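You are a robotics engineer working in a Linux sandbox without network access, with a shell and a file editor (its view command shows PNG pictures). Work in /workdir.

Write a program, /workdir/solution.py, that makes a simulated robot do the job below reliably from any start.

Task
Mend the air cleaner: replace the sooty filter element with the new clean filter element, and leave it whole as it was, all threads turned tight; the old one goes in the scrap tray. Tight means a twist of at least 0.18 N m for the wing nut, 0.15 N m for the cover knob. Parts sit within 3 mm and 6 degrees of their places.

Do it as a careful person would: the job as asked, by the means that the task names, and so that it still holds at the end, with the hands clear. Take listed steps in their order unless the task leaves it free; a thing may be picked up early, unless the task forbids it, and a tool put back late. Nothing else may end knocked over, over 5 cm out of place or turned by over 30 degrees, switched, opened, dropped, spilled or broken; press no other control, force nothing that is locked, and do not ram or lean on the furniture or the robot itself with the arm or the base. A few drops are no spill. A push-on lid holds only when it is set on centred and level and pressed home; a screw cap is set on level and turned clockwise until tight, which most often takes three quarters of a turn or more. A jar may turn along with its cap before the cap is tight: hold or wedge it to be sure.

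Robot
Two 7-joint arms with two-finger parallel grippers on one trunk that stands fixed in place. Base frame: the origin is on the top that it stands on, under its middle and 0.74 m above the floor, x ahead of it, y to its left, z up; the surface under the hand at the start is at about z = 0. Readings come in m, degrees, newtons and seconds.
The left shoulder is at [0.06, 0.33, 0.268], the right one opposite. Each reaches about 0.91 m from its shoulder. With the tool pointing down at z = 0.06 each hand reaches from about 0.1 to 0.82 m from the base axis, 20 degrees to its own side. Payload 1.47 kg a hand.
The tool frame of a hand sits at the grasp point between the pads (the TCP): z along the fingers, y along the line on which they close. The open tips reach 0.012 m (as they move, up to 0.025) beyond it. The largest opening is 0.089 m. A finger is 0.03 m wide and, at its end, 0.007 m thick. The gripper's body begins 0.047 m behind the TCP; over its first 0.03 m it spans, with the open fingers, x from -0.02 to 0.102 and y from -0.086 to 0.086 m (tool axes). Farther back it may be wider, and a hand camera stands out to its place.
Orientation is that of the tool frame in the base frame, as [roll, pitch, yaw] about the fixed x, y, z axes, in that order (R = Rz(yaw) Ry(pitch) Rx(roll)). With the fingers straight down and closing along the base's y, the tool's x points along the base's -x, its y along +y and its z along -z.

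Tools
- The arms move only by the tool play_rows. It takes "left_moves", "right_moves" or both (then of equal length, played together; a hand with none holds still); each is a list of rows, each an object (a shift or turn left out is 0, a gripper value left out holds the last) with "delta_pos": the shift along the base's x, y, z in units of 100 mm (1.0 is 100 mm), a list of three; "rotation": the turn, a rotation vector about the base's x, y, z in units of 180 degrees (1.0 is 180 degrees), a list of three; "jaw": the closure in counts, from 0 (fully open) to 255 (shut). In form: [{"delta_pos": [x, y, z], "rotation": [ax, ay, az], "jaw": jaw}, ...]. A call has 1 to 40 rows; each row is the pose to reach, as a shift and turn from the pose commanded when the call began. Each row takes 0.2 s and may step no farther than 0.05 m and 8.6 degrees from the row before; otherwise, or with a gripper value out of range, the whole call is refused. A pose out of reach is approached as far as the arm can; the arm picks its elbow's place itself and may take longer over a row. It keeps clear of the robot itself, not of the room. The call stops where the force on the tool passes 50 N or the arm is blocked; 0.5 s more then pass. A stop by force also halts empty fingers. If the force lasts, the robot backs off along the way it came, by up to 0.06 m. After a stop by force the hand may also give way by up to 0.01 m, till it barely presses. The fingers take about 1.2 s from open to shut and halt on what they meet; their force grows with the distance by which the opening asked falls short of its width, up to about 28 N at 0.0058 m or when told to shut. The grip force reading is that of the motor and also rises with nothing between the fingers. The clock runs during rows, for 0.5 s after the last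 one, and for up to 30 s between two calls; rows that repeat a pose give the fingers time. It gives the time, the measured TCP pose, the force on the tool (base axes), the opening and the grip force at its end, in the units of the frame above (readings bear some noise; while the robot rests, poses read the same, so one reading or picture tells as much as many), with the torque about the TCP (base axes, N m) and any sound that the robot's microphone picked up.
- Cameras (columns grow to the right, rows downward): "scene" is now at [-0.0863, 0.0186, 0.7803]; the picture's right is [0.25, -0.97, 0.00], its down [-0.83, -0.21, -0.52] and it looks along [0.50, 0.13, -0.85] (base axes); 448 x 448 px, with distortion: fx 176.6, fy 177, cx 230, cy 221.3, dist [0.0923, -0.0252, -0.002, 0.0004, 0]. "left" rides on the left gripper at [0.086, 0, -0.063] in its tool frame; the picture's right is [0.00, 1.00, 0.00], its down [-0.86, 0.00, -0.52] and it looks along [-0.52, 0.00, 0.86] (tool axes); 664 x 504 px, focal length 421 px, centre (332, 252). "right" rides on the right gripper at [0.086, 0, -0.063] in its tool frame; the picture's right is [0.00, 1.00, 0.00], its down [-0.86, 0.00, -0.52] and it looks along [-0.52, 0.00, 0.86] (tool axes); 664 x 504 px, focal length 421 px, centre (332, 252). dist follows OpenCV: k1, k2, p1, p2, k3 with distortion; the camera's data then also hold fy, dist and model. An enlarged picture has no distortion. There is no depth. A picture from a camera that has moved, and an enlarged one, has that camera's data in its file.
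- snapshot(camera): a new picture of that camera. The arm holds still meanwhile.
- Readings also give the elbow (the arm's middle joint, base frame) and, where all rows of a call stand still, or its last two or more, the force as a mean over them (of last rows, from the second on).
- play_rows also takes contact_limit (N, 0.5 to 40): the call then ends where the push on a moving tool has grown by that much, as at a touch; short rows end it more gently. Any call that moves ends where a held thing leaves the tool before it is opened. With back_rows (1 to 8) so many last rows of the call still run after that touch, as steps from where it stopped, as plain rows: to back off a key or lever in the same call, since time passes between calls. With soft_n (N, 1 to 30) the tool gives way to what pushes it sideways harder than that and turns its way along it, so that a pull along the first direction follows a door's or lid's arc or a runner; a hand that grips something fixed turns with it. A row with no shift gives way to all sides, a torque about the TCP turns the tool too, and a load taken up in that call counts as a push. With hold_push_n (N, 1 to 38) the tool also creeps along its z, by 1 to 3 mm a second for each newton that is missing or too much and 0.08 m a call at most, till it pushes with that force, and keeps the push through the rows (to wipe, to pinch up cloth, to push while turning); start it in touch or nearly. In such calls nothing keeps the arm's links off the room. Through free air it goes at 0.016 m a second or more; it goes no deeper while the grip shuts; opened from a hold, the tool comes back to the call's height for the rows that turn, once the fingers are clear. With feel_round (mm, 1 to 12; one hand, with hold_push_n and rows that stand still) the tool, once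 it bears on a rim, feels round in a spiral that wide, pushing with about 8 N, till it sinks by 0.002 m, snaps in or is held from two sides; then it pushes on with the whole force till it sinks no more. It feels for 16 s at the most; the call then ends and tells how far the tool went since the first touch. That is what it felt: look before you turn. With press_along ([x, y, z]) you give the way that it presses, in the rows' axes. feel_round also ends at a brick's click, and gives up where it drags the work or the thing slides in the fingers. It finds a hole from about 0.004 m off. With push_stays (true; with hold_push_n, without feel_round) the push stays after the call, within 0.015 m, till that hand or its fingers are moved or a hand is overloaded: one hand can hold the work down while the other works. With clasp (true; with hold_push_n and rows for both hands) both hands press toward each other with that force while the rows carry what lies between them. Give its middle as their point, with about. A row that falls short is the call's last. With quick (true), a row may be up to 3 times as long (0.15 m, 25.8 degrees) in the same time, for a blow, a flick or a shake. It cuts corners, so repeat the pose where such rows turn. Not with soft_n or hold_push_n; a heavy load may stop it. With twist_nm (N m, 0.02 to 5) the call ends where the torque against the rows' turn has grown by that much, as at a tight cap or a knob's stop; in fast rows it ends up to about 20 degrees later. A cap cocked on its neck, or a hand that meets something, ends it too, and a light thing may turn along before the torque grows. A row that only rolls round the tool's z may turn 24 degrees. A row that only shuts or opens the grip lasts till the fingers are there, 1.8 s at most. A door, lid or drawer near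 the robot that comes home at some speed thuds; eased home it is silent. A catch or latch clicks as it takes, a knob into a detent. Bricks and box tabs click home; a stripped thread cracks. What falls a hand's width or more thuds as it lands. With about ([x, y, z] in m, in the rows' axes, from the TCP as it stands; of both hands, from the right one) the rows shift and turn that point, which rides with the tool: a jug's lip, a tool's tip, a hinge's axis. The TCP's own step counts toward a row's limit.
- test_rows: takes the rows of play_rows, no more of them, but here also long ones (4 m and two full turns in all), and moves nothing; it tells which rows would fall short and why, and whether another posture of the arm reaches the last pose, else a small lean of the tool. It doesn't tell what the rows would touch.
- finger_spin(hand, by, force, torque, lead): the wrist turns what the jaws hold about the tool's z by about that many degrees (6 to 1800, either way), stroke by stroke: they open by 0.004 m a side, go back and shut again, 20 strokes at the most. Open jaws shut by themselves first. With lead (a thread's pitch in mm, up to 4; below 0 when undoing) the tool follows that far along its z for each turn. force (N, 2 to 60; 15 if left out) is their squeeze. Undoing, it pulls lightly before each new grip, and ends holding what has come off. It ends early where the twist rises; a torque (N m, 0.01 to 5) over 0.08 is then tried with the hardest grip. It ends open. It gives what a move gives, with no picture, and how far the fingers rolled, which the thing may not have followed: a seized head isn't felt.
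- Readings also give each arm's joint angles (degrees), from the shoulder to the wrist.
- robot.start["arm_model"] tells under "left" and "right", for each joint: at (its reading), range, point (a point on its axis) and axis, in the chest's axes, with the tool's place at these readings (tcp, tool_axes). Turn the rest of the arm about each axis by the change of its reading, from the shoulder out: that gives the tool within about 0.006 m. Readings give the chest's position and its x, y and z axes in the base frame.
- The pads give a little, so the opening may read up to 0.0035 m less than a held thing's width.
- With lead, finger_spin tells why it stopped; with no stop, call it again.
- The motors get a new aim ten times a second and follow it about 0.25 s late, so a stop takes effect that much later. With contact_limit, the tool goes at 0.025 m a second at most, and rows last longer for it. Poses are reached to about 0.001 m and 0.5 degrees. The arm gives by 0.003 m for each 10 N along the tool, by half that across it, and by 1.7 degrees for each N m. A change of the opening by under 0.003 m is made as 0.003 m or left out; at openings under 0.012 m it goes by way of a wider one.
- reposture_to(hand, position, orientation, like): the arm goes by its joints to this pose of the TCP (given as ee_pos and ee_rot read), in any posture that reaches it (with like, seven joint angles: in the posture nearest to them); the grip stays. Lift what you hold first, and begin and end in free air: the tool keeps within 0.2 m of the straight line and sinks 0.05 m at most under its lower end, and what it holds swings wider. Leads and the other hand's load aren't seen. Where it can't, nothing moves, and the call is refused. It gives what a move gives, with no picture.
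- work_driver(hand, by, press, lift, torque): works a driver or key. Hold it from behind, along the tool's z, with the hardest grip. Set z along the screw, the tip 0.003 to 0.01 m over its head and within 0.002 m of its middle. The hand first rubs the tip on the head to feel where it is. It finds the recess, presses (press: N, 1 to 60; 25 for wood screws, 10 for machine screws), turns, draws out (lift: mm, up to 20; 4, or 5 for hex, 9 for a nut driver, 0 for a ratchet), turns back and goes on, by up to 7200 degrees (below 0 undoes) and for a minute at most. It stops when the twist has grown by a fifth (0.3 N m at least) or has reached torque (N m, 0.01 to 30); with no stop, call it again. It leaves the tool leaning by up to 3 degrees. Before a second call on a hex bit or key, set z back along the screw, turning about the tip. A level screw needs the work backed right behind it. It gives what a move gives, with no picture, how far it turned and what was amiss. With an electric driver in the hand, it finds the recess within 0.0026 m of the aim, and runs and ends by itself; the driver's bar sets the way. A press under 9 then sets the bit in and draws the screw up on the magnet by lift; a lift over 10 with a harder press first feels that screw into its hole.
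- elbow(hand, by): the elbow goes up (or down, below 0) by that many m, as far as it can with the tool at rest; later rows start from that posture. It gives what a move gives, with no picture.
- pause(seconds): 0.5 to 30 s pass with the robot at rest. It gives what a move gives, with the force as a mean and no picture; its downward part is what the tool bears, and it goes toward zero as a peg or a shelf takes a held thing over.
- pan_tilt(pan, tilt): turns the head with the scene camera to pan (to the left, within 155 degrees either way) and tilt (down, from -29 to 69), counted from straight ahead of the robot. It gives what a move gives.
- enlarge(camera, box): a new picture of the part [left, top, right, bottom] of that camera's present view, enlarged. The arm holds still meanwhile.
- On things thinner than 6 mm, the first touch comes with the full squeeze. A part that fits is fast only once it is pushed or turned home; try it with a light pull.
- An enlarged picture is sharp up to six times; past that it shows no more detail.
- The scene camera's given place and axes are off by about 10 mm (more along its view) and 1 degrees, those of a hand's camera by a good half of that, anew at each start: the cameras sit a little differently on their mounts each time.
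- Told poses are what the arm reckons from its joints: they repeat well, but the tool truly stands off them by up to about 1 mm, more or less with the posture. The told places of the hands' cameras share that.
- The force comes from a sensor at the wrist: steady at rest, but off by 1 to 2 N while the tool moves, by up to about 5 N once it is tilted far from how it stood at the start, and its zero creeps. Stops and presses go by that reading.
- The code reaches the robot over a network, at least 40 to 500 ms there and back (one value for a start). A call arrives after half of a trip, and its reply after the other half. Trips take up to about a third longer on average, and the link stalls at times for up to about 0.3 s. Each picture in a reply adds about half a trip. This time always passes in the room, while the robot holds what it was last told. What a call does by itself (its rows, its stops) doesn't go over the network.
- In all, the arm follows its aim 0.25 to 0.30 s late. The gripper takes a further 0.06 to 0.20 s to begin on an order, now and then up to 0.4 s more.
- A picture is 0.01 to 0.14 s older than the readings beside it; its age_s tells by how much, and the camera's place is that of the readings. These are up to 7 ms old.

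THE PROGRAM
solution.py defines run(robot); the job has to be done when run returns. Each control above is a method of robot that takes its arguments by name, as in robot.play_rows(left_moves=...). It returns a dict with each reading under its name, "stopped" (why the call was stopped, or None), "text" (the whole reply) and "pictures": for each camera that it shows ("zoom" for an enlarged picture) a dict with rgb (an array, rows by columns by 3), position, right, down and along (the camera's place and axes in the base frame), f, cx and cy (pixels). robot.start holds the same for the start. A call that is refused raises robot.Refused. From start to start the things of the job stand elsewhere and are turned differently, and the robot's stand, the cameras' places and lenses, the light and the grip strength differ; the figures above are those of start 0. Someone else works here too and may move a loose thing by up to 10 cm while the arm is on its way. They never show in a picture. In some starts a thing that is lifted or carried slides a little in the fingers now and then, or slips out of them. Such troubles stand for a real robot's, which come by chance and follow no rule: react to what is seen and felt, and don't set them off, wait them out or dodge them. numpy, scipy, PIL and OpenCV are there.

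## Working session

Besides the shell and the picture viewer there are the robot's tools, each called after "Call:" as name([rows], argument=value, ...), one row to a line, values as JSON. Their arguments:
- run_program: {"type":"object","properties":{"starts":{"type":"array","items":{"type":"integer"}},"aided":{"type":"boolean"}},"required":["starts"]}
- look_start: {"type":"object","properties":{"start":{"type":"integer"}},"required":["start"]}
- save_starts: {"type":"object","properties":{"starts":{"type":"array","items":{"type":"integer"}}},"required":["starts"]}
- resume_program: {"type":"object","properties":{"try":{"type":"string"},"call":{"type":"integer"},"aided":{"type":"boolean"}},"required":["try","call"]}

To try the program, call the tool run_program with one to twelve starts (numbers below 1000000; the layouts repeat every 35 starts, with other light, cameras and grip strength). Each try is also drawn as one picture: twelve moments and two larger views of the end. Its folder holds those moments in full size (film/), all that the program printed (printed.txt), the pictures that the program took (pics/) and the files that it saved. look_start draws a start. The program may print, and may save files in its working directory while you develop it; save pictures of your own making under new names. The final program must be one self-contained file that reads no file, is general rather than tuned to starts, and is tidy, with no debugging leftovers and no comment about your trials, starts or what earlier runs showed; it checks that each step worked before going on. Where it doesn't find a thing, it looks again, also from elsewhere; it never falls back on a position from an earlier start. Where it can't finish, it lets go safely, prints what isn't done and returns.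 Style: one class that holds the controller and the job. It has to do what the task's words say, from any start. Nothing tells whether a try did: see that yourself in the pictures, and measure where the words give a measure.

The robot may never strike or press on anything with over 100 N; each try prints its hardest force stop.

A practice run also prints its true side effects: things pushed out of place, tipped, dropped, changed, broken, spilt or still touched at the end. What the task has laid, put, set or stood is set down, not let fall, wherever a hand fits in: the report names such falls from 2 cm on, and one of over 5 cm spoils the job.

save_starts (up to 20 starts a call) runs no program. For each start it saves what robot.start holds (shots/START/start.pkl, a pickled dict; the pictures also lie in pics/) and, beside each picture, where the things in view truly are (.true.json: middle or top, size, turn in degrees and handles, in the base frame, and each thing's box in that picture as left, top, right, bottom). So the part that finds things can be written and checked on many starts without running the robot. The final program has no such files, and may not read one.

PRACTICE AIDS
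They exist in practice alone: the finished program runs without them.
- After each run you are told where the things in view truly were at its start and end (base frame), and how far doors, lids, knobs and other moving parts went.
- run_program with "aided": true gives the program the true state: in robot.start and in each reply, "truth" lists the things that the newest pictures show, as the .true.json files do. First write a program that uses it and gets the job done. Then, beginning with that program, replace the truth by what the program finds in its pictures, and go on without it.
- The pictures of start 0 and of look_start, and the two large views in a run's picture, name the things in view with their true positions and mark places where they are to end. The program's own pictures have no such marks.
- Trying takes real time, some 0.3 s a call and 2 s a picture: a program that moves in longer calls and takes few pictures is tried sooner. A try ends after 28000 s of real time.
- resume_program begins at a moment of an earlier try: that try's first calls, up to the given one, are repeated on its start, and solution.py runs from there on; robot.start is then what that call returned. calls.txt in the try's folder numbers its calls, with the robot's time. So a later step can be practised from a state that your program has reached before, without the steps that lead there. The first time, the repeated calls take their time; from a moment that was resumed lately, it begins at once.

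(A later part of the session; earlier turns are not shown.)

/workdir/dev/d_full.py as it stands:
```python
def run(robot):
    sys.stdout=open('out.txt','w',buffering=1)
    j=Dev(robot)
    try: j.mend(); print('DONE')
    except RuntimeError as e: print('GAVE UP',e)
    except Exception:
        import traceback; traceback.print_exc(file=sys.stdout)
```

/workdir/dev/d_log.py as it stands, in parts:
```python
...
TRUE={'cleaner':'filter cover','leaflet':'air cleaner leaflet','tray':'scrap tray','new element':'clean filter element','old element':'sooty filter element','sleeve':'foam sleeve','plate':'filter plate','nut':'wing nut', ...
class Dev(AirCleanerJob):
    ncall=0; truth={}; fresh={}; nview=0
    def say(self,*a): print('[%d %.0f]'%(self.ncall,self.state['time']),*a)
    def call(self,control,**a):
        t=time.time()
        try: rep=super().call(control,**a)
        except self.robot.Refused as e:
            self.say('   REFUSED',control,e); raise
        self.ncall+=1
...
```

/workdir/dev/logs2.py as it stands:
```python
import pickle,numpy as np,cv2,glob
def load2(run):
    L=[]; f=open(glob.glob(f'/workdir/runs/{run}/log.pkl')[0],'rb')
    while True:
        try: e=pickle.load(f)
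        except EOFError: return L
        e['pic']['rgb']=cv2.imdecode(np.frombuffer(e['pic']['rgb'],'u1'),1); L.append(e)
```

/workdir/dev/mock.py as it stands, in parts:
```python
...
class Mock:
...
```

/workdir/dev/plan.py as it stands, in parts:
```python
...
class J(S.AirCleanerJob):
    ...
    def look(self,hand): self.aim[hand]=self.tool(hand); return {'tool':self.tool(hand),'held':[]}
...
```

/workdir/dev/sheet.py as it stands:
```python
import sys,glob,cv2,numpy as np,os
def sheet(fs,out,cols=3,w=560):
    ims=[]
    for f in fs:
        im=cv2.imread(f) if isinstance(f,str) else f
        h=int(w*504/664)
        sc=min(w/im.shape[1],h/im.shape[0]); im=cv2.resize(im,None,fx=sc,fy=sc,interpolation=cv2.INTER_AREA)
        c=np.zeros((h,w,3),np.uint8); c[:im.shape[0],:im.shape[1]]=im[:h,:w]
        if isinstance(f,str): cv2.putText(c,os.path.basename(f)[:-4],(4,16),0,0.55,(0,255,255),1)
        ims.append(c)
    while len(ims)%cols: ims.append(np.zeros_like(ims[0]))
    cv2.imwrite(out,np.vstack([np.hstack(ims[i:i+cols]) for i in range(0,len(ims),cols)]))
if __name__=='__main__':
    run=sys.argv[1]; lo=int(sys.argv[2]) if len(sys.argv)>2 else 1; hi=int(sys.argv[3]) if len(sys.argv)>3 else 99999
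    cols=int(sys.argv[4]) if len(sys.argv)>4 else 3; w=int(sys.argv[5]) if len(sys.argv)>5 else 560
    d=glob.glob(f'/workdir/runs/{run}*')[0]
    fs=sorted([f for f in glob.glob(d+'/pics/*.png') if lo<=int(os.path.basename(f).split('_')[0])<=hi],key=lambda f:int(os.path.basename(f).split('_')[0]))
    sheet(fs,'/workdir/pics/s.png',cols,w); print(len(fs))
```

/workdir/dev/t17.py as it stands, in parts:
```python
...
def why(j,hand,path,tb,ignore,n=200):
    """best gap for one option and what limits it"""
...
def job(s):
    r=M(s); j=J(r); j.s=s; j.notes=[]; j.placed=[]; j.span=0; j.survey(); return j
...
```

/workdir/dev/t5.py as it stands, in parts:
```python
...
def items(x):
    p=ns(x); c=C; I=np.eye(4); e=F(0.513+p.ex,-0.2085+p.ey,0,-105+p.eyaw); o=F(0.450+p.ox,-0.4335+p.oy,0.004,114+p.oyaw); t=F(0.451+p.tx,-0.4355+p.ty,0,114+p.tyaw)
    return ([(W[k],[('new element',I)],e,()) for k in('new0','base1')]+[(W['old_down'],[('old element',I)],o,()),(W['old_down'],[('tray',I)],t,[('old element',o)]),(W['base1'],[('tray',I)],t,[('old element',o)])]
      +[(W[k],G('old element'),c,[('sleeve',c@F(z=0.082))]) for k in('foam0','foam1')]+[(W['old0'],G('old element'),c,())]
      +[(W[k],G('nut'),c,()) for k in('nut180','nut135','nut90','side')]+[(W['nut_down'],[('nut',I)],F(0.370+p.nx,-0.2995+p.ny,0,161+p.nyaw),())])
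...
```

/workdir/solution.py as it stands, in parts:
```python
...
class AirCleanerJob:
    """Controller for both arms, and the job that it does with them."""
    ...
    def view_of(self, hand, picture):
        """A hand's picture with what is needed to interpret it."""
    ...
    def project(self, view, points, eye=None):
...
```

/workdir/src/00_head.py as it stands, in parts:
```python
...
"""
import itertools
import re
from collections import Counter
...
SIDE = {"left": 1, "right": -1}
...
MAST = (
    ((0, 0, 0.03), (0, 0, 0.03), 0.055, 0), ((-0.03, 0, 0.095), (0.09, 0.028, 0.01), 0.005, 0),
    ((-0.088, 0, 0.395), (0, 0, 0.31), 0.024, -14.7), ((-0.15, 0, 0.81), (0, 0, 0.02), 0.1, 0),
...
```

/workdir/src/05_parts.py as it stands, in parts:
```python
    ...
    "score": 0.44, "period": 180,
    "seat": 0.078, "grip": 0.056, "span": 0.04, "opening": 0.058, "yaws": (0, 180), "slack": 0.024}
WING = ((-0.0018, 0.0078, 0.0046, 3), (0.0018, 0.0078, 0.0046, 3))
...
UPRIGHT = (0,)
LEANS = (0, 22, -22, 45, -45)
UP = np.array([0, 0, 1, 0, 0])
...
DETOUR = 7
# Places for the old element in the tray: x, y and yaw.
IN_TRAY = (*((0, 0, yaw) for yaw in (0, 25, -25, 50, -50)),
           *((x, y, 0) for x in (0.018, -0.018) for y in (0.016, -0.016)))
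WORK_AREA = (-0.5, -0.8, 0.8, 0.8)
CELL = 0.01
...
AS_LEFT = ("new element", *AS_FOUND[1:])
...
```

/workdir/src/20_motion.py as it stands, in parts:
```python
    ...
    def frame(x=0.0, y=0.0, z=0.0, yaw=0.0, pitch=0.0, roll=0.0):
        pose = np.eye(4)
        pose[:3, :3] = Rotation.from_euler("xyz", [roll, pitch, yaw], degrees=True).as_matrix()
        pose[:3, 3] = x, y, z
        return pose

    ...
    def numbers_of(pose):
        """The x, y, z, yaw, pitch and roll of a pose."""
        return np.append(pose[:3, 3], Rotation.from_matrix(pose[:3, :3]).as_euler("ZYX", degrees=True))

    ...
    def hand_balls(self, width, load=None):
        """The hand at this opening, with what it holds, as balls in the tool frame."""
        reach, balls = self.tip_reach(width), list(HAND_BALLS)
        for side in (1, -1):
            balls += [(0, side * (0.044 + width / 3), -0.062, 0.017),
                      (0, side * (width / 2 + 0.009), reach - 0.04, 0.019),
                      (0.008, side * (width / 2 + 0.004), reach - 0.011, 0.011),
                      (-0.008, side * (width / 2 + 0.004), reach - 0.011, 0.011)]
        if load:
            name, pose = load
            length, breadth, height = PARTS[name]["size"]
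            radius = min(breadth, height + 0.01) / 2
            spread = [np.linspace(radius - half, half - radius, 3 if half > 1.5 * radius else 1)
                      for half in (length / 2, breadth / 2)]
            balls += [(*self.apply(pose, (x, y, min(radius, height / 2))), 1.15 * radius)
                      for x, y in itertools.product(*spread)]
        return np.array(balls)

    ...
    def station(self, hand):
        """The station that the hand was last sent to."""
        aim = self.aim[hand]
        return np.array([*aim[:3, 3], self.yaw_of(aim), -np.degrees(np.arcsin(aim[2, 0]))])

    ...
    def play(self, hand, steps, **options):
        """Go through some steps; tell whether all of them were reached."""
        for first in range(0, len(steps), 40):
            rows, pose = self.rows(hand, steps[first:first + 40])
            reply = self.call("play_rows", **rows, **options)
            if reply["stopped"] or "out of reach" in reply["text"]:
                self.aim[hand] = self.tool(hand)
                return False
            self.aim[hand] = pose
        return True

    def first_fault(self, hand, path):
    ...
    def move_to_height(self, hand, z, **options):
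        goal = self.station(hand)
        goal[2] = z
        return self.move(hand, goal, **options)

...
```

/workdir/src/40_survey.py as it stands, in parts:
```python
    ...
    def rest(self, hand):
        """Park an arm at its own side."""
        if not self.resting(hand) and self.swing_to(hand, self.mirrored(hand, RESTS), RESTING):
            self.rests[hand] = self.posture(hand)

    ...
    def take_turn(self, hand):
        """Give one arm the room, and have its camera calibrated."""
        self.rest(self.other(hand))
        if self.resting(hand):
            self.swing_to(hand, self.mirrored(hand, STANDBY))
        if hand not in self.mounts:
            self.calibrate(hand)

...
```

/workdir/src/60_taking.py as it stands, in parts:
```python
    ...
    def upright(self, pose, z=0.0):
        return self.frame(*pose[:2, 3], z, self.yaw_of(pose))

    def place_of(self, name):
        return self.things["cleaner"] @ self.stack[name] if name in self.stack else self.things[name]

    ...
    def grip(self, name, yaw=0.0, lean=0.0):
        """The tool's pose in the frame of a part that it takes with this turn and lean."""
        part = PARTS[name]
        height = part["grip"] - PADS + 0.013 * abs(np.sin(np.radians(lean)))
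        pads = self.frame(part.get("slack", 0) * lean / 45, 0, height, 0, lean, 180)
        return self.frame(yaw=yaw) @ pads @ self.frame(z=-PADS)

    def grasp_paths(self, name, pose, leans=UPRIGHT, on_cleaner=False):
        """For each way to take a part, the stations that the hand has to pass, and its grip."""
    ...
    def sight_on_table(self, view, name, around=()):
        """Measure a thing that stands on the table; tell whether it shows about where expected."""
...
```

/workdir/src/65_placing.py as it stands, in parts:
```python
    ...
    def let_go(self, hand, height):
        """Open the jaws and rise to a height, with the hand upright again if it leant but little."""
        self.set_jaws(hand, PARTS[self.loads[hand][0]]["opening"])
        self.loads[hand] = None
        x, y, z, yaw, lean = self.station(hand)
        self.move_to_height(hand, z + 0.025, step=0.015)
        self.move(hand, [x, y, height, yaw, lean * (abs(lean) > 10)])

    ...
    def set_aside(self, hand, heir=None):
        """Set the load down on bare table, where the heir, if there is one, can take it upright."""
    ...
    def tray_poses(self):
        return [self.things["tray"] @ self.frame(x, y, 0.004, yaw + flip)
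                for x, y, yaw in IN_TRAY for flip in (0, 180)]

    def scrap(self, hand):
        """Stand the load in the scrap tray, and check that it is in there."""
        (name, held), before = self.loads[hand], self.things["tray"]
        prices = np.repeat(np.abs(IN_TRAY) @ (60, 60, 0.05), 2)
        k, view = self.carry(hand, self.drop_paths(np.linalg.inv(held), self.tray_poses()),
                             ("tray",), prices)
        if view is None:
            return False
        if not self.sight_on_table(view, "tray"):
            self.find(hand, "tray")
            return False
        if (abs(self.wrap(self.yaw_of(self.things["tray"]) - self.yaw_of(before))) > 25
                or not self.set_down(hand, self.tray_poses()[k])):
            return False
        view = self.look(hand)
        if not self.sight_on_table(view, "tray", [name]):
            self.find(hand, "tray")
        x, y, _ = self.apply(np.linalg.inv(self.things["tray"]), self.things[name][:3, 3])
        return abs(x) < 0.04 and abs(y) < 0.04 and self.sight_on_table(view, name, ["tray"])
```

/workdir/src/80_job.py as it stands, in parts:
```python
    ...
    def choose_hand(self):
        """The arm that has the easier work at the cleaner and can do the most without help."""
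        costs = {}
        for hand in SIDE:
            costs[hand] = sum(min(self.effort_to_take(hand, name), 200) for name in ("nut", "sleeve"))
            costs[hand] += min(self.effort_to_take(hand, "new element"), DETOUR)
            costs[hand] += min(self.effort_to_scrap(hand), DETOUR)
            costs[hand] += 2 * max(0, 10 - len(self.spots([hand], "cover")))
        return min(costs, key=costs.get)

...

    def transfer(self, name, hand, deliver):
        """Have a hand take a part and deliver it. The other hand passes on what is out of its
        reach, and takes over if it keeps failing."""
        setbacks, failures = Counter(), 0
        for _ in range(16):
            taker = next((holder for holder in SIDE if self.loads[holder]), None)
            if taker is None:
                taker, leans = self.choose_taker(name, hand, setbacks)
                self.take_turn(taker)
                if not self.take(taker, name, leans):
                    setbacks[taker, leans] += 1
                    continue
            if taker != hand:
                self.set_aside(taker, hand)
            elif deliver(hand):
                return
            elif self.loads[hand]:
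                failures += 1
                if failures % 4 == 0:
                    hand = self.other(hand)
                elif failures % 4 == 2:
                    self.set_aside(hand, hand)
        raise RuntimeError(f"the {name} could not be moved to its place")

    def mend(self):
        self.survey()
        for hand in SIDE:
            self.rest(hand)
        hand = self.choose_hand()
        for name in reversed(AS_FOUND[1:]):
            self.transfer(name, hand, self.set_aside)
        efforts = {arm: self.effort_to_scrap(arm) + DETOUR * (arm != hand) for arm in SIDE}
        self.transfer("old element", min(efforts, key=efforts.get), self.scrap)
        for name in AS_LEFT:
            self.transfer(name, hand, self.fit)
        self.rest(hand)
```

View /workdir/pics/s.png

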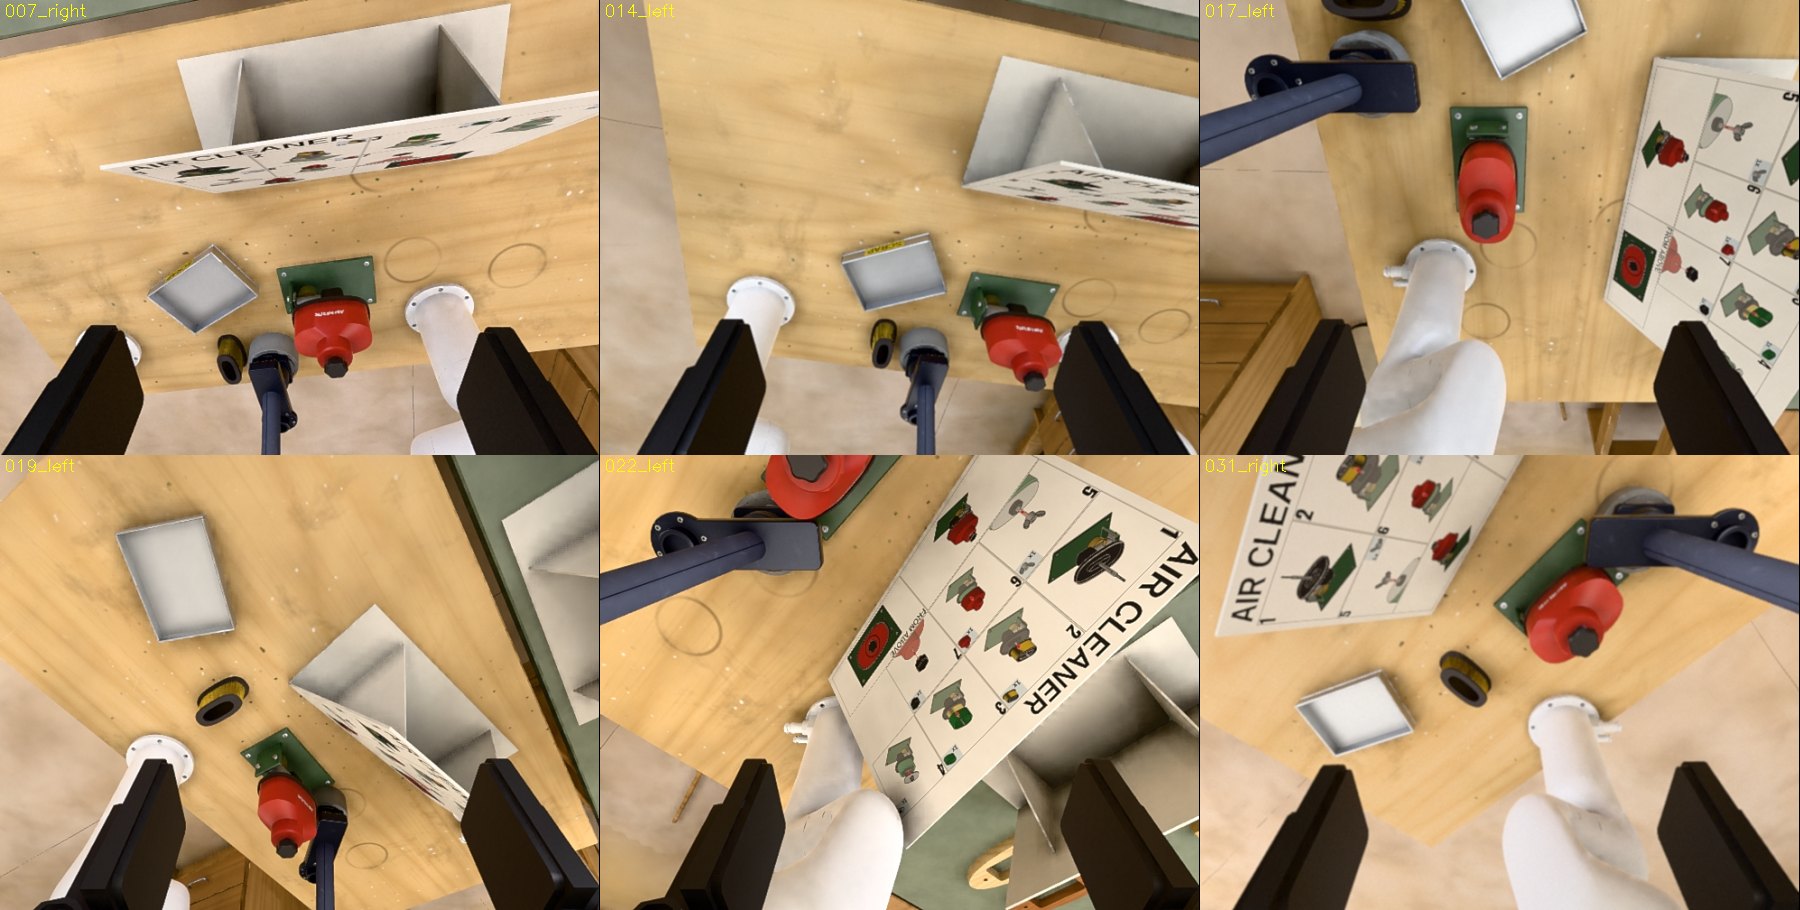

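```bash
cd /workdir; python3 - <<'E'
import re
def sub(f,a,b):
    s=open(f).read(); assert s.count(a)==1,(f,a,s.count(a)); open(f,'w').write(s.replace(a,b))
sub('src/20_motion.py','''                      (0, side * (width / 2 + 0.009), reach - 0.04, 0.019),
                      (0.008, side * (width / 2 + 0.004), reach - 0.011, 0.011),
                      (-0.008, side * (width / 2 + 0.004), reach - 0.011, 0.011)]''','''                      (0, side * (width / 2 + 0.007), reach - 0.042, 0.016),
                      (0.009, side * (width / 2 + 0.003), reach - 0.007, 0.007),
                      (-0.009, side * (width / 2 + 0.003), reach - 0.007, 0.007)]''')
sub('src/20_motion.py','1.15 * radius)','radius)')
sub('src/05_parts.py','''# Places for the old element in the tray: x, y and yaw.
IN_TRAY = (*((0, 0, yaw) for yaw in (0, 25, -25, 50, -50)),
           *((x, y, 0) for x in (0.018, -0.018) for y in (0.016, -0.016)))
''','''# Ways to bring the old element down on the tray's floor: x, y, yaw and tilt.
IN_TRAY = (*((0, 0, yaw, tilt) for yaw in (0, 25, -25, 50, -50) for tilt in (0, 12, -12)),
           *((x, y, 0, 0) for x in (0.018, -0.018) for y in (0.016, -0.016)))
TRAY_FLOOR = 0.004
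''')
sub('src/65_placing.py','''        return [self.things["tray"] @ self.frame(x, y, 0.004, yaw + flip)
                for x, y, yaw in IN_TRAY for flip in (0, 180)]''','''        return [self.things["tray"] @ self.frame(x, y, TRAY_FLOOR + 0.0008 * abs(tilt), yaw + flip, tilt)
                for x, y, yaw, tilt in IN_TRAY for flip in (0, 180)]''')
sub('src/65_placing.py','(60, 60, 0.05), 2)','(60, 60, 0.05, 0.3), 2)')
sub('src/65_placing.py','''            return False
        view = self.look(hand)
        if not self.sight_on_table(view, "tray", [name]):''','''            return False
        self.things[name] = self.upright(self.things[name], TRAY_FLOOR)
        view = self.look(hand)
        if not self.sight_on_table(view, "tray", [name]):''')
E
dev/build.sh; cd dev; (OMP_NUM_THREADS=1 python3 plan.py 11 21 2 & OMP_NUM_THREADS=1 python3 plan.py 14 34 4; wait)
```

```text
11 cpu 22 t 410 rep 6 cal l [(0, 0.32), (-120, 0.32), (150, 0.24)] l:kno l:cov l:nut l:pla l:sle l:old (gap 9) l:new/22 l:new l:sle l:pla l:nut l:cov l:kno
21 cpu 39 t 395 rep 11 cal r [(60, 0.32), (180, 0.32), (-60, 0.32)] r:kno r:cov r:nut r:pla r:sle r:old r:new r:sle r:pla r:nut r:cov r:kno
2 cpu 23 t 387 rep 7 cal r [(90, 0.32), (-150, 0.32), (-30, 0.24)] r:kno r:cov r:nut r:pla r:sle r:old r:new r:sle r:pla r:nut r:cov r:kno
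14 cpu 112 t 558 rep 20 cal r [(-60, 0.32), (60, 0.32), (180, 0.24)] r:kno r:cov r:nut r:pla r:sle r:old (gap 9) r:new (gap 10) r:sle (gap 7) r:pla r:nut r:cov NONE NONE r:cov NONE NONE cal l [(-30, 0.32), (-150, 0.32), (90, 0.24)] l:cov NONE NONE l:cov NONE NONE NONE !!r:cov r:cov NONE NONE r:cov NONE NONE GAVE UP the cover could not be moved to its place
34 cpu 44 t 199 rep 4 cal l [(-60, 0.32), (180, 0.32), (60, 0.24)] l:kno l:cov l:nut l:pla l:sle l:old NONE !!l:new NONE !!l:new NONE !!l:new NONE !!l:new NONE !!l:new NONE !!l:new NONE !!l:new NONE !!l:new NONE !!l:new NONE !!l:new NONE !!l:new NONE !!l:new NONE !!l:new NONE !!l:new NONE !!l:new NONE !!l:new GAVE UP the new element could not be moved to its place
4 cpu 39 t 462 rep 11 cal r [(-150, 0.32), (90, 0.32), (-30, 0.32)] r:kno r:cov r:nut r:pla r:sle r:old cal l [(-60, 0.32), (180, 0.32), (60, 0.24)] l:new r:new r:sle r:pla r:nut r:cov r:kno
```

```bash
cd /workdir/dev; cat > t18.py <<'E'
from t17 import *
j=job(14); print({k:j.numbers_of(v)[:4] for k,v in j.things.items()})
for h in S.SIDE:
    paths,grips=j.grasp_paths('cover',j.place_of('cover'),(0,),True)
    for p,g in zip(paths,grips):
        print(h,p[0],*(why(j,h,p,j.hand_balls(0.075),('cleaner',)) or ())[:3],'|',*(why(j,h,p,j.hand_balls(0.053,('cover',np.linalg.inv(g))),('cleaner',)) or ())[:4])
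j=job(34); print({k:j.numbers_of(v)[:4] for k,v in j.things.items()})
j.stack.clear()
for h in S.SIDE:
    paths,grips=j.grasp_paths('new element',j.place_of('new element'),(0,22,-22,45,-45,60,-60))
    for p,g in zip(paths,grips):
        print(h,p[1],*(why(j,h,p,j.hand_balls(0.058),('new element',)) or ()))
E
OMP_NUM_THREADS=1 python3 t18.py
```

```text
{'cleaner': array([   0.085,    0.085,    0.   , -135.   ]), 'leaflet': array([   0.252,   -0.104,    0.   , -120.   ]), 'tray': array([ 0.416,  0.298,  0.   , 24.   ]), 'new element': array([  0.229,   0.226,   0.   , 134.   ])}
left [   0.085    0.085    0.304 -135.       0.   ] gap 24 24 box2@[-0.09  0.    0.4 ] ball4 | gap 1 1 box1@[-0.03  0.    0.1 ] ball17 0.17
left [  0.085   0.085   0.304 -90.      0.   ] gap 41 61 box1@[-0.03  0.    0.1 ] ball9 | gap 1 1 box1@[-0.03  0.    0.1 ] ball17 0.17
left [  0.085   0.085   0.304 -45.      0.   ] gap 41 46 box2@[-0.09  0.    0.4 ] ball7 | gap 1 1 box1@[-0.03  0.    0.1 ] ball17 0.17
left [0.085 0.085 0.304 0.    0.   ] gap 41 47 box1@[-0.03  0.    0.1 ] ball10 | gap 1 1 box1@[-0.03  0.    0.1 ] ball17 0.17
left [ 0.085  0.085  0.304 45.     0.   ] gap 41 55 own -9-10 | gap 1 1 box1@[-0.03  0.    0.1 ] ball17 0.17
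left [ 0.085  0.085  0.304 90.     0.   ] gap 41 42 joint3 | gap 1 1 box1@[-0.03  0.    0.1 ] ball17 0.17
left [  0.085   0.085   0.304 135.      0.   ] gap 41 46 box2@[-0.09  0.    0.4 ] ball11 | gap 1 1 box1@[-0.03  0.    0.1 ] ball17 0.17
left [  0.085   0.085   0.304 180.      0.   ] gap 41 47 box1@[-0.03  0.    0.1 ] ball13 | gap 1 1 box1@[-0.03  0.    0.1 ] ball17 0.17
right [   0.085    0.085    0.304 -135.       0.   ] gap 24 24 box2@[-0.09  0.    0.4 ] ball4 | gap 1 1 box1@[-0.03  0.    0.1 ] ball17 0.17
right [  0.085   0.085   0.304 -90.      0.   ] gap 42 43 box2@[-0.09  0.    0.4 ] ball-9 | gap 1 1 box1@[-0.03  0.    0.1 ] ball17 0.17
right [  0.085   0.085   0.304 -45.      0.   ] gap 42 42 box2@[-0.09  0.    0.4 ] ball-9 | gap 1 1 box1@[-0.03  0.    0.1 ] ball17 0.17
right [0.085 0.085 0.304 0.    0.   ] gap 42 46 box2@[-0.09  0.    0.4 ] ball-9 | gap 1 1 box1@[-0.03  0.    0.1 ] ball17 0.17
right [ 0.085  0.085  0.304 45.     0.   ] gap 41 53 box4@[ 0.23 -0.09  0.13] ball-22 | gap 1 1 box1@[-0.03  0.    0.1 ] ball17 0.17
right [ 0.085  0.085  0.304 90.     0.   ] gap 42 46 box2@[-0.09  0.    0.4 ] ball-9 | gap 1 1 box1@[-0.03  0.    0.1 ] ball17 0.17
right [  0.085   0.085   0.304 135.      0.   ] gap 41 46 box2@[-0.09  0.    0.4 ] ball11 | gap 1 1 box1@[-0.03  0.    0.1 ] ball17 0.17
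right [  0.085   0.085   0.304 180.      0.   ] gap 41 47 box1@[-0.03  0.    0.1 ] ball13 | gap 1 1 box1@[-0.03  0.    0.1 ] ball17 0.17
{'cleaner': array([  0.15,  -0.13,   0.  , -90.  ]), 'leaflet': array([  0.46 ,  -0.184,   0.   , -92.   ]), 'tray': array([  0.184,   0.087,   0.   , 114.   ]), 'new element': array([0.008, 0.086, 0.   , 1.   ])}
left [0.008 0.086 0.056 1.    0.   ] gap -18 -18 box0@[0.   0.   0.03] ball8 0.06 [171 -90 -81 165 -81  92 157]
left [ 0.026  0.086  0.06   1.    22.   ] gap -10 -10 box1@[-0.03  0.    0.1 ] ball7 0.06 [ 26 -40  62 167  67  65  34]
left [ -0.01    0.086   0.06    1.    -22.   ] gap -19 -19 box2@[-0.09  0.    0.4 ] ball7 0.13 [ 91 -30  31 160  -5  57 121]
left [ 0.045  0.087  0.06   1.    45.   ] gap -0 -1 box0@[0.   0.   0.03] ball10 0.06 [137 -28 -82 164  16  44  49]
left [ -0.029   0.085   0.06    1.    -45.   ] gap -22 -22 box1@[-0.03  0.    0.1 ] ball7 0.06 [ 95   7  39 147 -37  69 163]
left [ 0.056  0.087  0.058  1.    60.   ] gap -21 -21 box10@[0.18 0.09 0.01] ball4 0.06 [-136  -10 -172  153   46   71   16]
left [ -0.04    0.085   0.058   1.    -60.   ] gap -22 -22 box1@[-0.03  0.    0.1 ] ball7 0.07 [101  23  40 135 -42  90 173]
left [   0.008    0.086    0.056 -179.       0.   ] gap -18 -18 box0@[0.   0.   0.03] ball12 0.06 [-149  106  -98  165   86  108 -132]
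left [  -0.01     0.086    0.06  -179.      22.   ] gap -19 -19 box2@[-0.09  0.    0.4 ] ball11 0.13 [-25  30 146 157 -36  68 -32]
left [   0.026    0.086    0.06  -179.     -22.   ] gap -10 -10 box1@[-0.03  0.    0.1 ] ball11 0.06 [  29  -37   59  167   65   62 -145]
left [  -0.029    0.085    0.06  -179.      45.   ] gap -22 -22 box1@[-0.03  0.    0.1 ] ball11 0.06 [ 92   8  42 147 -37  69 -17]
left [   0.045    0.087    0.06  -179.     -45.   ] gap -0 -1 box0@[0.   0.   0.03] ball13 0.06 [ 137  -28  -82  164   16   44 -131]
left [  -0.04     0.085    0.058 -179.      60.   ] gap -22 -22 box1@[-0.03  0.    0.1 ] ball11 0.07 [119  19  22 136 -38  85 -11]
left [   0.056    0.087    0.058 -179.     -60.   ] gap 5 5 box0@[0.   0.   0.03] ball13 0.06 [  -2   16   52  154   37   63 -157]
right [0.008 0.086 0.056 1.    0.   ] gap -18 -18 box0@[0.   0.   0.03] ball8 0.06 [ 27  25  69 137 -38  40 124]
right [ 0.026  0.086  0.06   1.    22.   ] gap -10 -10 box1@[-0.03  0.    0.1 ] ball7 0.06 [ 27  18  58 139  12  35  74]
right [ -0.01    0.086   0.06    1.    -22.   ] gap -19 -19 box2@[-0.09  0.    0.4 ] ball7 0.13 [-149  -42  -90  126  -60   82  149]
right [ 0.045  0.087  0.06   1.    45.   ] gap -1 -1 box0@[0.   0.   0.03] ball10 0.06 [ 54  20  19 130  44  57  39]
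right [ -0.029   0.085   0.06    1.    -45.   ] gap -22 -22 box1@[-0.03  0.    0.1 ] ball7 0.06 [ 10 -73 103 121  33  63  92]
right [ 0.056  0.087  0.058  1.    60.   ] gap -21 -21 box10@[0.18 0.09 0.01] ball4 0.06 [ 175  -81 -107  125  -26   57   86]
right [ -0.04    0.085   0.058   1.    -60.   ] gap -22 -22 box1@[-0.03  0.    0.1 ] ball7 0.07 [ -7 -49 127 114 -13  68 128]
right [   0.008    0.086    0.056 -179.       0.   ] gap -18 -18 box0@[0.   0.   0.03] ball12 0.06 [ 27  24  68 137 -36  39 -57]
right [  -0.01     0.086    0.06  -179.      22.   ] gap -19 -19 box2@[-0.09  0.    0.4 ] ball11 0.13 [-148  -57  -85  125  -70   95  -26]
right [   0.026    0.086    0.06  -179.     -22.   ] gap -10 -10 box1@[-0.03  0.    0.1 ] ball11 0.06 [  30   17   56  139   14   35 -108]
right [  -0.029    0.085    0.06  -179.      45.   ] gap -22 -22 box1@[-0.03  0.    0.1 ] ball11 0.06 [ 10 -76 102 121  36  65 -91]
right [   0.045    0.087    0.06  -179.     -45.   ] gap -1 -1 box0@[0.   0.   0.03] ball13 0.06 [-127  -20 -159  130   44   57 -141]
right [  -0.04     0.085    0.058 -179.      60.   ] gap -22 -22 box1@[-0.03  0.    0.1 ] ball11 0.07 [166  43 -44 113 -22  70 -46]
right [   0.056    0.087    0.058 -179.     -60.   ] gap 5 5 box0@[0.   0.   0.03] ball13 0.06 [  47   30   20  123   46   69 -148]
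```

```bash
cd /workdir/dev; cat > t19.py <<'E'
import sys; sys.path[:0]=['/workdir','/workdir/dev']
import solution as S,numpy as np,cv2,pickle,mock
from logs2 import load2
from sheet import sheet
L=load2('025_start35')
j=S.AirCleanerJob(mock.Mock(0)); ims=[]
last=L[-1]['mem']; j.lenses=last['lenses']; j.mounts=last['mounts']; print(list(j.mounts),len(L))
for i,e in enumerate(L):
    if e['hand'] not in j.mounts: continue
    j.state.update(e['state']); v=j.view_of(e['hand'],e['pic'])
    c=j.project(v,np.array([0.03,0,0.08]))
    if not(60<c[0]<600 and 60<c[1]<440): continue
    im=cv2.resize(e['pic']['rgb'][...,::-1].copy(),None,fx=3,fy=3,interpolation=cv2.INTER_CUBIC)
    def poly(P,col): cv2.polylines(im,[((j.project(v,np.array(P))+0.5)*3).astype(np.int32)],True,col,1)
    for z in (0.085,0.105): poly([(0.065,0.033,z),(0.065,-0.033,z),(-0.125,-0.033,z),(-0.125,0.033,z)],(0,255,255) if z>0.1 else (255,255,0))
    a=np.linspace(0,6.283,40)
    for z in (0,0.055): poly(np.c_[0.05*np.cos(a),0.05*np.sin(a),z+0*a],(0,0,255))
    x,y=(c*3).astype(int); im=cv2.copyMakeBorder(im,400,400,400,400,0)[y+100:y+700,x+50:x+750]; cv2.putText(im,str(i),(5,25),0,0.8,(0,255,255),2); ims.append(im)
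print(len(ims)); sheet(ims[:6],'/workdir/pics/s.png',3,640)
E
python3 t19.py
```

```text
['right'] 29
10
```

View /workdir/pics/s.png

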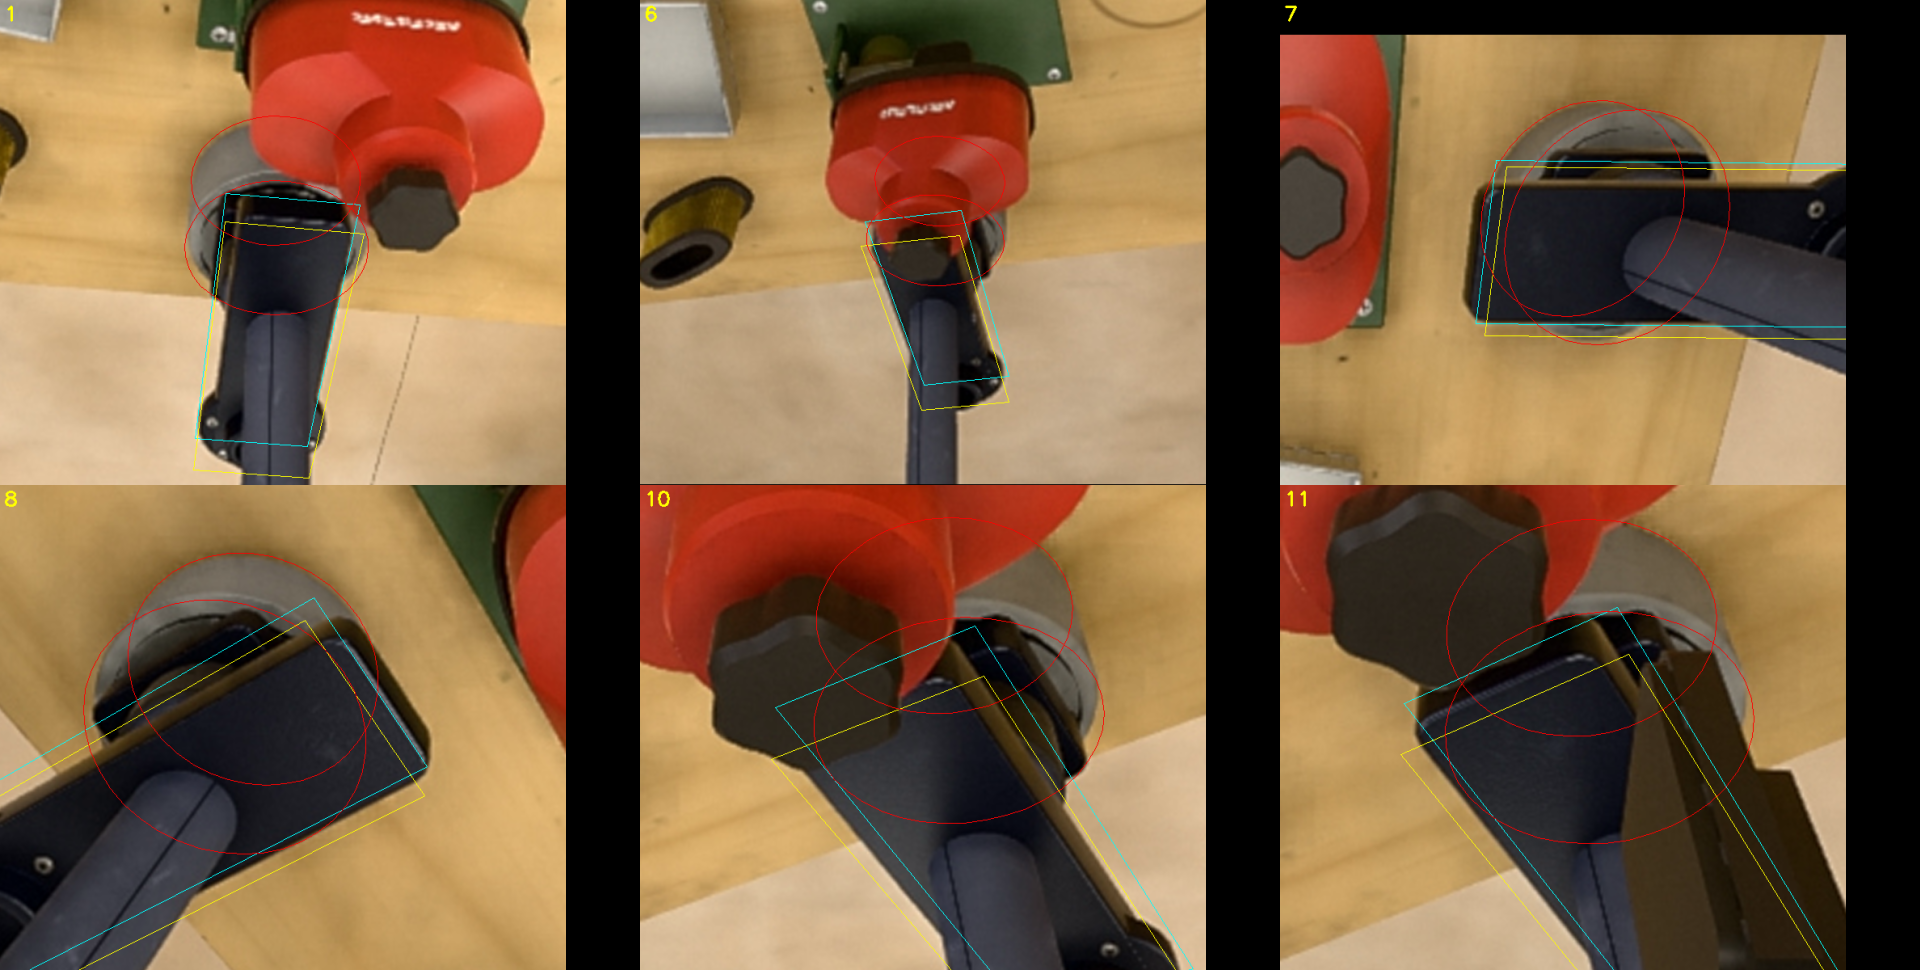

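```bash
cd /workdir; cat > dev/ed.py <<'E'
def sub(f,a,b):
    f='/workdir/src/'+f if '/' not in f else f
    s=open(f).read(); assert s.count(a)==1,(f,a,s.count(a)); open(f,'w').write(s.replace(a,b))
E
python3 - <<'E'
import sys; sys.path.insert(0,'dev')
from ed import sub
sub('00_head.py','((0, 0, 0.03), (0, 0, 0.03), 0.055, 0), ((-0.03, 0, 0.095), (0.09, 0.028, 0.01), 0.005, 0),','((0, 0, 0.03), (0, 0, 0.03), 0.053, 0), ((-0.027, 0, 0.092), (0.09, 0.021, 0.003), 0.008, 0),')
sub('20_motion.py','min(radius, height / 2))), radius)','min(radius, height / 2))), 0.9 * radius)')
sub('05_parts.py','LEANS = (0, 22, -22, 45, -45)','LEANS = (0, 20, -20, 40, -40, 60, -60)')
sub('05_parts.py','"slack": 0.024}','"slack": 0.031}')
sub('60_taking.py','* lean / 45,','* lean / 60,')
E
dev/build.sh; cd dev; (OMP_NUM_THREADS=1 python3 plan.py 14 & OMP_NUM_THREADS=1 python3 plan.py 34; wait)
```

```text
34 cpu 53 t 199 rep 4 cal l [(-60, 0.32), (180, 0.32), (60, 0.24)] l:kno l:cov l:nut l:pla l:sle l:old NONE !!l:new NONE !!l:new NONE !!l:new NONE !!l:new NONE !!l:new NONE !!l:new NONE !!l:new NONE !!l:new NONE !!l:new NONE !!l:new NONE !!l:new NONE !!l:new NONE !!l:new NONE !!l:new NONE !!l:new NONE !!l:new GAVE UP the new element could not be moved to its place
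14 cpu 64 t 433 rep 10 cal r [(-60, 0.32), (60, 0.32), (180, 0.24)] r:kno r:cov r:nut r:pla r:sle r:old (gap 9) r:new r:sle r:pla r:nut r:cov (gap 11) r:kno
```

```bash
cd /workdir/dev; cat > t18.py <<'E'
from t17 import *
j=job(34); print({k:j.numbers_of(v)[:4] for k,v in j.things.items()})
j.stack.clear()
for h in S.SIDE:
    paths,grips=j.grasp_paths('new element',j.place_of('new element'),(40,-40,50,-50,60,-60,70,-70))
    for p,g in zip(paths,grips):
        if p[1,0]>0.02: print(h,p[1],*(why(j,h,p,j.hand_balls(0.058),('new element',)) or ()))
E
OMP_NUM_THREADS=1 python3 t18.py
```

```text
{'cleaner': array([  0.15,  -0.13,   0.  , -90.  ]), 'leaflet': array([  0.46 ,  -0.184,   0.   , -92.   ]), 'tray': array([  0.184,   0.087,   0.   , 114.   ]), 'new element': array([0.008, 0.086, 0.   , 1.   ])}
left [ 0.04   0.087  0.06   1.    40.   ] gap -2 -3 box1@[-0.03  0.    0.09] ball7 0.06 [122 -19 -59 166  29  45  43]
left [ 0.048  0.087  0.06   1.    50.   ] gap -6 -8 box10@[0.18 0.09 0.01] ball4 0.06 [-28  -4  87 158  51  66  19]
left [ 0.055  0.087  0.058  1.    60.   ] gap -21 -21 box10@[0.18 0.09 0.01] ball4 0.06 [ 76  11 -24 152  50  75  12]
left [ 0.061  0.087  0.056  1.    70.   ] gap -36 -21 box10@[0.18 0.09 0.01] ball4 0.08 [ 158  -35 -116  150   21   65   36]
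left [   0.04     0.087    0.06  -179.     -40.   ] gap -2 -3 box1@[-0.03  0.    0.09] ball11 0.06 [ 122  -19  -59  166   30   45 -137]
left [   0.048    0.087    0.06  -179.     -50.   ] gap 3 3 box0@[0.   0.   0.03] ball13 0.06 [ 144  -22  -89  161   26   50 -142]
left [   0.055    0.087    0.058 -179.     -60.   ] gap 7 6 box0@[0.   0.   0.03] ball13 0.06 [  -1   15   52  154   38   64 -157]
left [   0.061    0.087    0.056 -179.     -70.   ] gap -8 4 box10@[0.18 0.09 0.01] ball6 0.06 [ -16   39   58  149   19   62 -145]
right [ 0.04   0.087  0.06   1.    40.   ] gap -3 -3 box1@[-0.03  0.    0.09] ball7 0.06 [ 13  34  63 134  12  42  64]
right [ 0.048  0.087  0.06   1.    50.   ] gap -8 -8 box10@[0.18 0.09 0.01] ball4 0.06 [ 14  38  58 130  19  49  55]
right [ 0.055  0.087  0.058  1.    60.   ] gap -21 -21 box10@[0.18 0.09 0.01] ball4 0.06 [ 57  29   9 122  51  72  29]
right [ 0.061  0.087  0.056  1.    70.   ] gap -36 -21 box10@[0.18 0.09 0.01] ball4 0.08 [-168  -49 -127  121   25   65   47]
right [   0.04     0.087    0.06  -179.     -40.   ] gap -3 -3 box1@[-0.03  0.    0.09] ball11 0.06 [  13   34   64  134   12   42 -115]
right [   0.048    0.087    0.06  -179.     -50.   ] gap 3 3 box0@[0.   0.   0.03] ball13 0.06 [  51   23   20  128   45   61 -144]
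right [   0.055    0.087    0.058 -179.     -60.   ] gap 6 6 box0@[0.   0.   0.03] ball13 0.06 [  47   30   20  123   47   69 -148]
right [   0.061    0.087    0.056 -179.     -70.   ] gap -8 4 box10@[0.18 0.09 0.01] ball6 0.06 [-161  -49 -134  119   29   65 -138]
```

```bash
cd /workdir; python3 - <<'E'
import sys; sys.path.insert(0,'dev')
from ed import sub
sub('80_job.py','''    def transfer(self, name, hand, deliver):
        """Have a hand take a part and deliver it. The other hand passes on what is out of its
        reach, and takes over if it keeps failing."""''','''    def transfer(self, name, hand, deliver=None):
        """Have a hand take a part and deliver it, or just see to it that it could. The other hand
        passes on what is out of its reach, and takes over if it keeps failing."""''')
sub('80_job.py','''                self.take_turn(taker)
''','''                if not deliver and (taker, leans) == (hand, UPRIGHT):
                    return
                self.take_turn(taker)
''')
sub('80_job.py','''            if taker != hand:
''','''            if taker != hand or not deliver:
''')
sub('80_job.py','''        hand = self.choose_hand()
''','''        hand = self.choose_hand()
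        self.transfer("new element", hand)
''')
sub('80_job.py','''self.scrap)
        for name in AS_LEFT:
            self.transfer(name, hand, self.fit)
        self.rest(hand)
''','''self.scrap)
        self.undone.remove("old element")
        for name in AS_LEFT:
            self.transfer(name, hand, self.fit)
            self.undone.remove(name)
        for hand in SIDE:
            self.rest(hand)

    def give_up(self, reason):
        """Say what isn't done, set down whatever is held and take the hands away."""
        print(f"Not finished: {reason}. Not put in place: {', '.join(self.undone) or 'nothing'}.")
        for hand in SIDE:
            with contextlib.suppress(RuntimeError, self.robot.Refused):
                if self.loads[hand]:
                    self.set_aside(hand)
            with contextlib.suppress(self.robot.Refused):
                if self.loads[hand]:
                    height = self.station(hand)[2]
                    self.move_to_height(hand, 0.02, step=0.005, contact_limit=4)
                    self.let_go(hand, height)
                self.rest(hand)
''')
sub('00_head.py','import itertools\n','import contextlib\nimport itertools\n')
sub('10_init.py','''        for hand in SIDE:
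''','''        self.undone = ["old element", *AS_LEFT]
        for hand in SIDE:
''')
open('src/90_run.py','w').write('''

def run(robot):
    job = AirCleanerJob(robot)
    try:
        job.mend()
    except (RuntimeError, robot.Refused) as trouble:
        job.give_up(trouble)
''')
sub('/workdir/dev/d_log.py',"print('[%d %.0f]'%(self.ncall,self.state['time']),*a)","print('[%d %.0f %.0f]'%(self.ncall,self.state['time'],time.time()-T0),*a)")
sub('/workdir/dev/d_log.py',"class Dev(","T0=time.time()\nclass Dev(")
sub('/workdir/dev/d_full.py',"print('GAVE UP',e)","print('GAVE UP',e); j.give_up(e)")
E
dev/build.sh; cd dev; (OMP_NUM_THREADS=1 python3 plan.py 34 0 1 2 3 4 5 6 7 8 9 10 11 12 13 14 15 16 > /tmp/m1.txt & OMP_NUM_THREADS=1 python3 plan.py 17 18 19 20 21 22 23 24 25 26 27 28 29 30 31 32 33 > /tmp/m2.txt; wait); cat /tmp/m1.txt /tmp/m2.txt | sed 's/cal \(.\) \[[^]]*\]/cal \1/g'
```

```text
Still running in the background as job /tmp/bash_jobs.1000/f1a140ccaa1a (pid 6588).
```

```bash
cat /tmp/m1.txt /tmp/m2.txt | sed 's/cal \(.\) \[[^]]*\]/cal \1/g'
```

```text
34 cpu 34 t 435 rep 10 cal r (gap 6) r:new/-60 cal l l:kno l:cov l:nut l:pla l:sle l:old l:new l:sle l:pla l:nut l:cov l:kno
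0 cpu 22 t 383 rep 5 cal r r:kno r:cov r:nut r:pla r:sle r:old r:new r:sle r:pla r:nut r:cov r:kno
1 cpu 42 t 438 rep 6 cal l l:new/20 l:kno l:cov l:nut l:pla l:sle l:old l:new l:sle l:pla (gap 11) l:nut l:cov l:kno
2 cpu 25 t 396 rep 6 cal r r:kno r:cov r:nut r:pla r:sle r:old (gap 9) r:new r:sle r:pla r:nut r:cov r:kno
3 cpu 31 t 390 rep 6 cal r r:kno r:cov r:nut r:pla r:sle r:old r:new r:sle r:pla r:nut r:cov r:kno
4 cpu 41 t 459 rep 10 cal l l:new cal r r:kno r:cov r:nut r:pla r:sle r:old r:new r:sle r:pla r:nut r:cov r:kno
5 cpu 58 t 554 rep 14 cal r (gap 2) r:new cal l l:kno l:cov l:nut l:pla l:sle l:old NONE !!l:new NONE !!l:new r:new r:new r:new r:new r:new r:new r:new r:new r:new r:new r:new r:new r:new r:new GAVE UP the new element could not be moved to its place
6 cpu 49 t 412 rep 12 cal l l:kno l:cov l:nut l:pla l:sle l:old l:new l:sle l:pla l:nut l:cov l:kno
7 cpu 13 t 377 rep 2 cal r r:kno r:cov r:nut r:pla r:sle r:old r:new r:sle r:pla r:nut r:cov r:kno
8 cpu 49 t 417 rep 12 cal l l:kno l:cov l:nut l:pla l:sle l:old l:new l:sle l:pla l:nut l:cov l:kno
9 cpu 48 t 420 rep 10 cal l l:kno l:cov l:nut l:pla l:sle l:old l:new l:sle l:pla l:nut l:cov l:kno
10 cpu 33 t 411 rep 7 cal r r:kno r:cov r:nut r:pla r:sle r:old r:new r:sle r:pla r:nut r:cov r:kno
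11 cpu 25 t 418 rep 6 cal l l:new/40 l:kno l:cov l:nut l:pla l:sle l:old l:new l:sle l:pla l:nut l:cov l:kno
12 cpu 29 t 411 rep 8 cal r r:new/-40 r:kno r:cov r:nut r:pla r:sle r:old r:new r:sle r:pla r:nut r:cov r:kno
13 cpu 45 t 397 rep 13 cal l l:kno l:cov l:nut l:pla l:sle l:old l:new l:sle l:pla l:nut l:cov l:kno
14 cpu 49 t 423 rep 8 cal r r:kno r:cov r:nut r:pla r:sle r:old r:new r:sle r:pla r:nut r:cov (gap 11) r:kno
15 cpu 61 t 464 rep 18 cal r r:new/40 r:kno r:cov r:nut r:pla (gap 8) r:sle r:old r:new r:sle r:pla r:nut r:cov r:kno
16 cpu 19 t 405 rep 5 cal l l:new/40 l:kno l:cov l:nut l:pla l:sle l:old l:new l:sle l:pla l:nut l:cov l:kno
17 cpu 52 t 408 rep 12 cal l l:kno l:cov l:nut l:pla l:sle l:old l:new l:sle l:pla l:nut l:cov l:kno
18 cpu 46 t 441 rep 12 cal r r:new/-40 r:kno r:cov r:nut r:pla r:sle r:old r:new r:sle r:pla r:nut r:cov r:kno
19 cpu 17 t 401 rep 5 cal r r:kno r:cov r:nut r:pla r:sle r:old r:new r:sle r:pla r:nut r:cov r:kno
20 cpu 40 t 408 rep 11 cal l l:kno l:cov l:nut l:pla l:sle l:old l:new l:sle l:pla l:nut l:cov l:kno
21 cpu 51 t 407 rep 12 cal r r:kno r:cov r:nut r:pla r:sle r:old r:new (gap 7) r:sle r:pla r:nut r:cov r:kno
22 cpu 25 t 387 rep 6 cal r r:kno r:cov r:nut r:pla r:sle r:old r:new r:sle r:pla r:nut r:cov r:kno
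23 cpu 43 t 437 rep 10 cal r r:new/40 r:kno r:cov r:nut r:pla r:sle (gap 9) r:old r:new r:sle (gap 10) r:pla r:nut r:cov r:kno
24 cpu 19 t 366 rep 5 cal r r:kno r:cov r:nut r:pla r:sle r:old r:new r:sle r:pla r:nut r:cov r:kno
25 cpu 69 t 483 rep 20 cal l l:new cal r r:kno r:cov r:nut r:pla r:sle r:old r:new r:sle (gap 9) r:pla r:nut r:cov r:kno
26 cpu 19 t 422 rep 5 cal r r:new/-40 cal l l:kno l:cov l:nut l:pla l:sle l:old l:new l:sle l:pla l:nut l:cov l:kno
27 cpu 16 t 373 rep 4 cal r r:kno r:cov r:nut r:pla r:sle r:old r:new r:sle r:pla r:nut r:cov r:kno
28 cpu 25 t 381 rep 5 cal r r:kno r:cov r:nut r:pla r:sle r:old r:new r:sle r:pla r:nut r:cov r:kno
29 cpu 56 t 401 rep 12 cal l l:kno l:cov l:nut l:pla l:sle l:old l:new l:sle l:pla l:nut l:cov l:kno
30 cpu 43 t 406 rep 8 cal l l:kno l:cov l:nut l:pla l:sle l:old l:new l:sle l:pla l:nut l:cov l:kno
31 cpu 21 t 386 rep 6 cal r r:kno r:cov r:nut r:pla r:sle r:old r:new r:sle r:pla r:nut r:cov r:kno
32 cpu 29 t 430 rep 7 cal r r:new/-40 r:kno r:cov r:nut r:pla r:sle r:old r:new r:sle r:pla r:nut r:cov r:kno
33 cpu 12 t 367 rep 4 cal r r:kno r:cov r:nut r:pla r:sle r:old r:new r:sle r:pla r:nut r:cov r:kno
```

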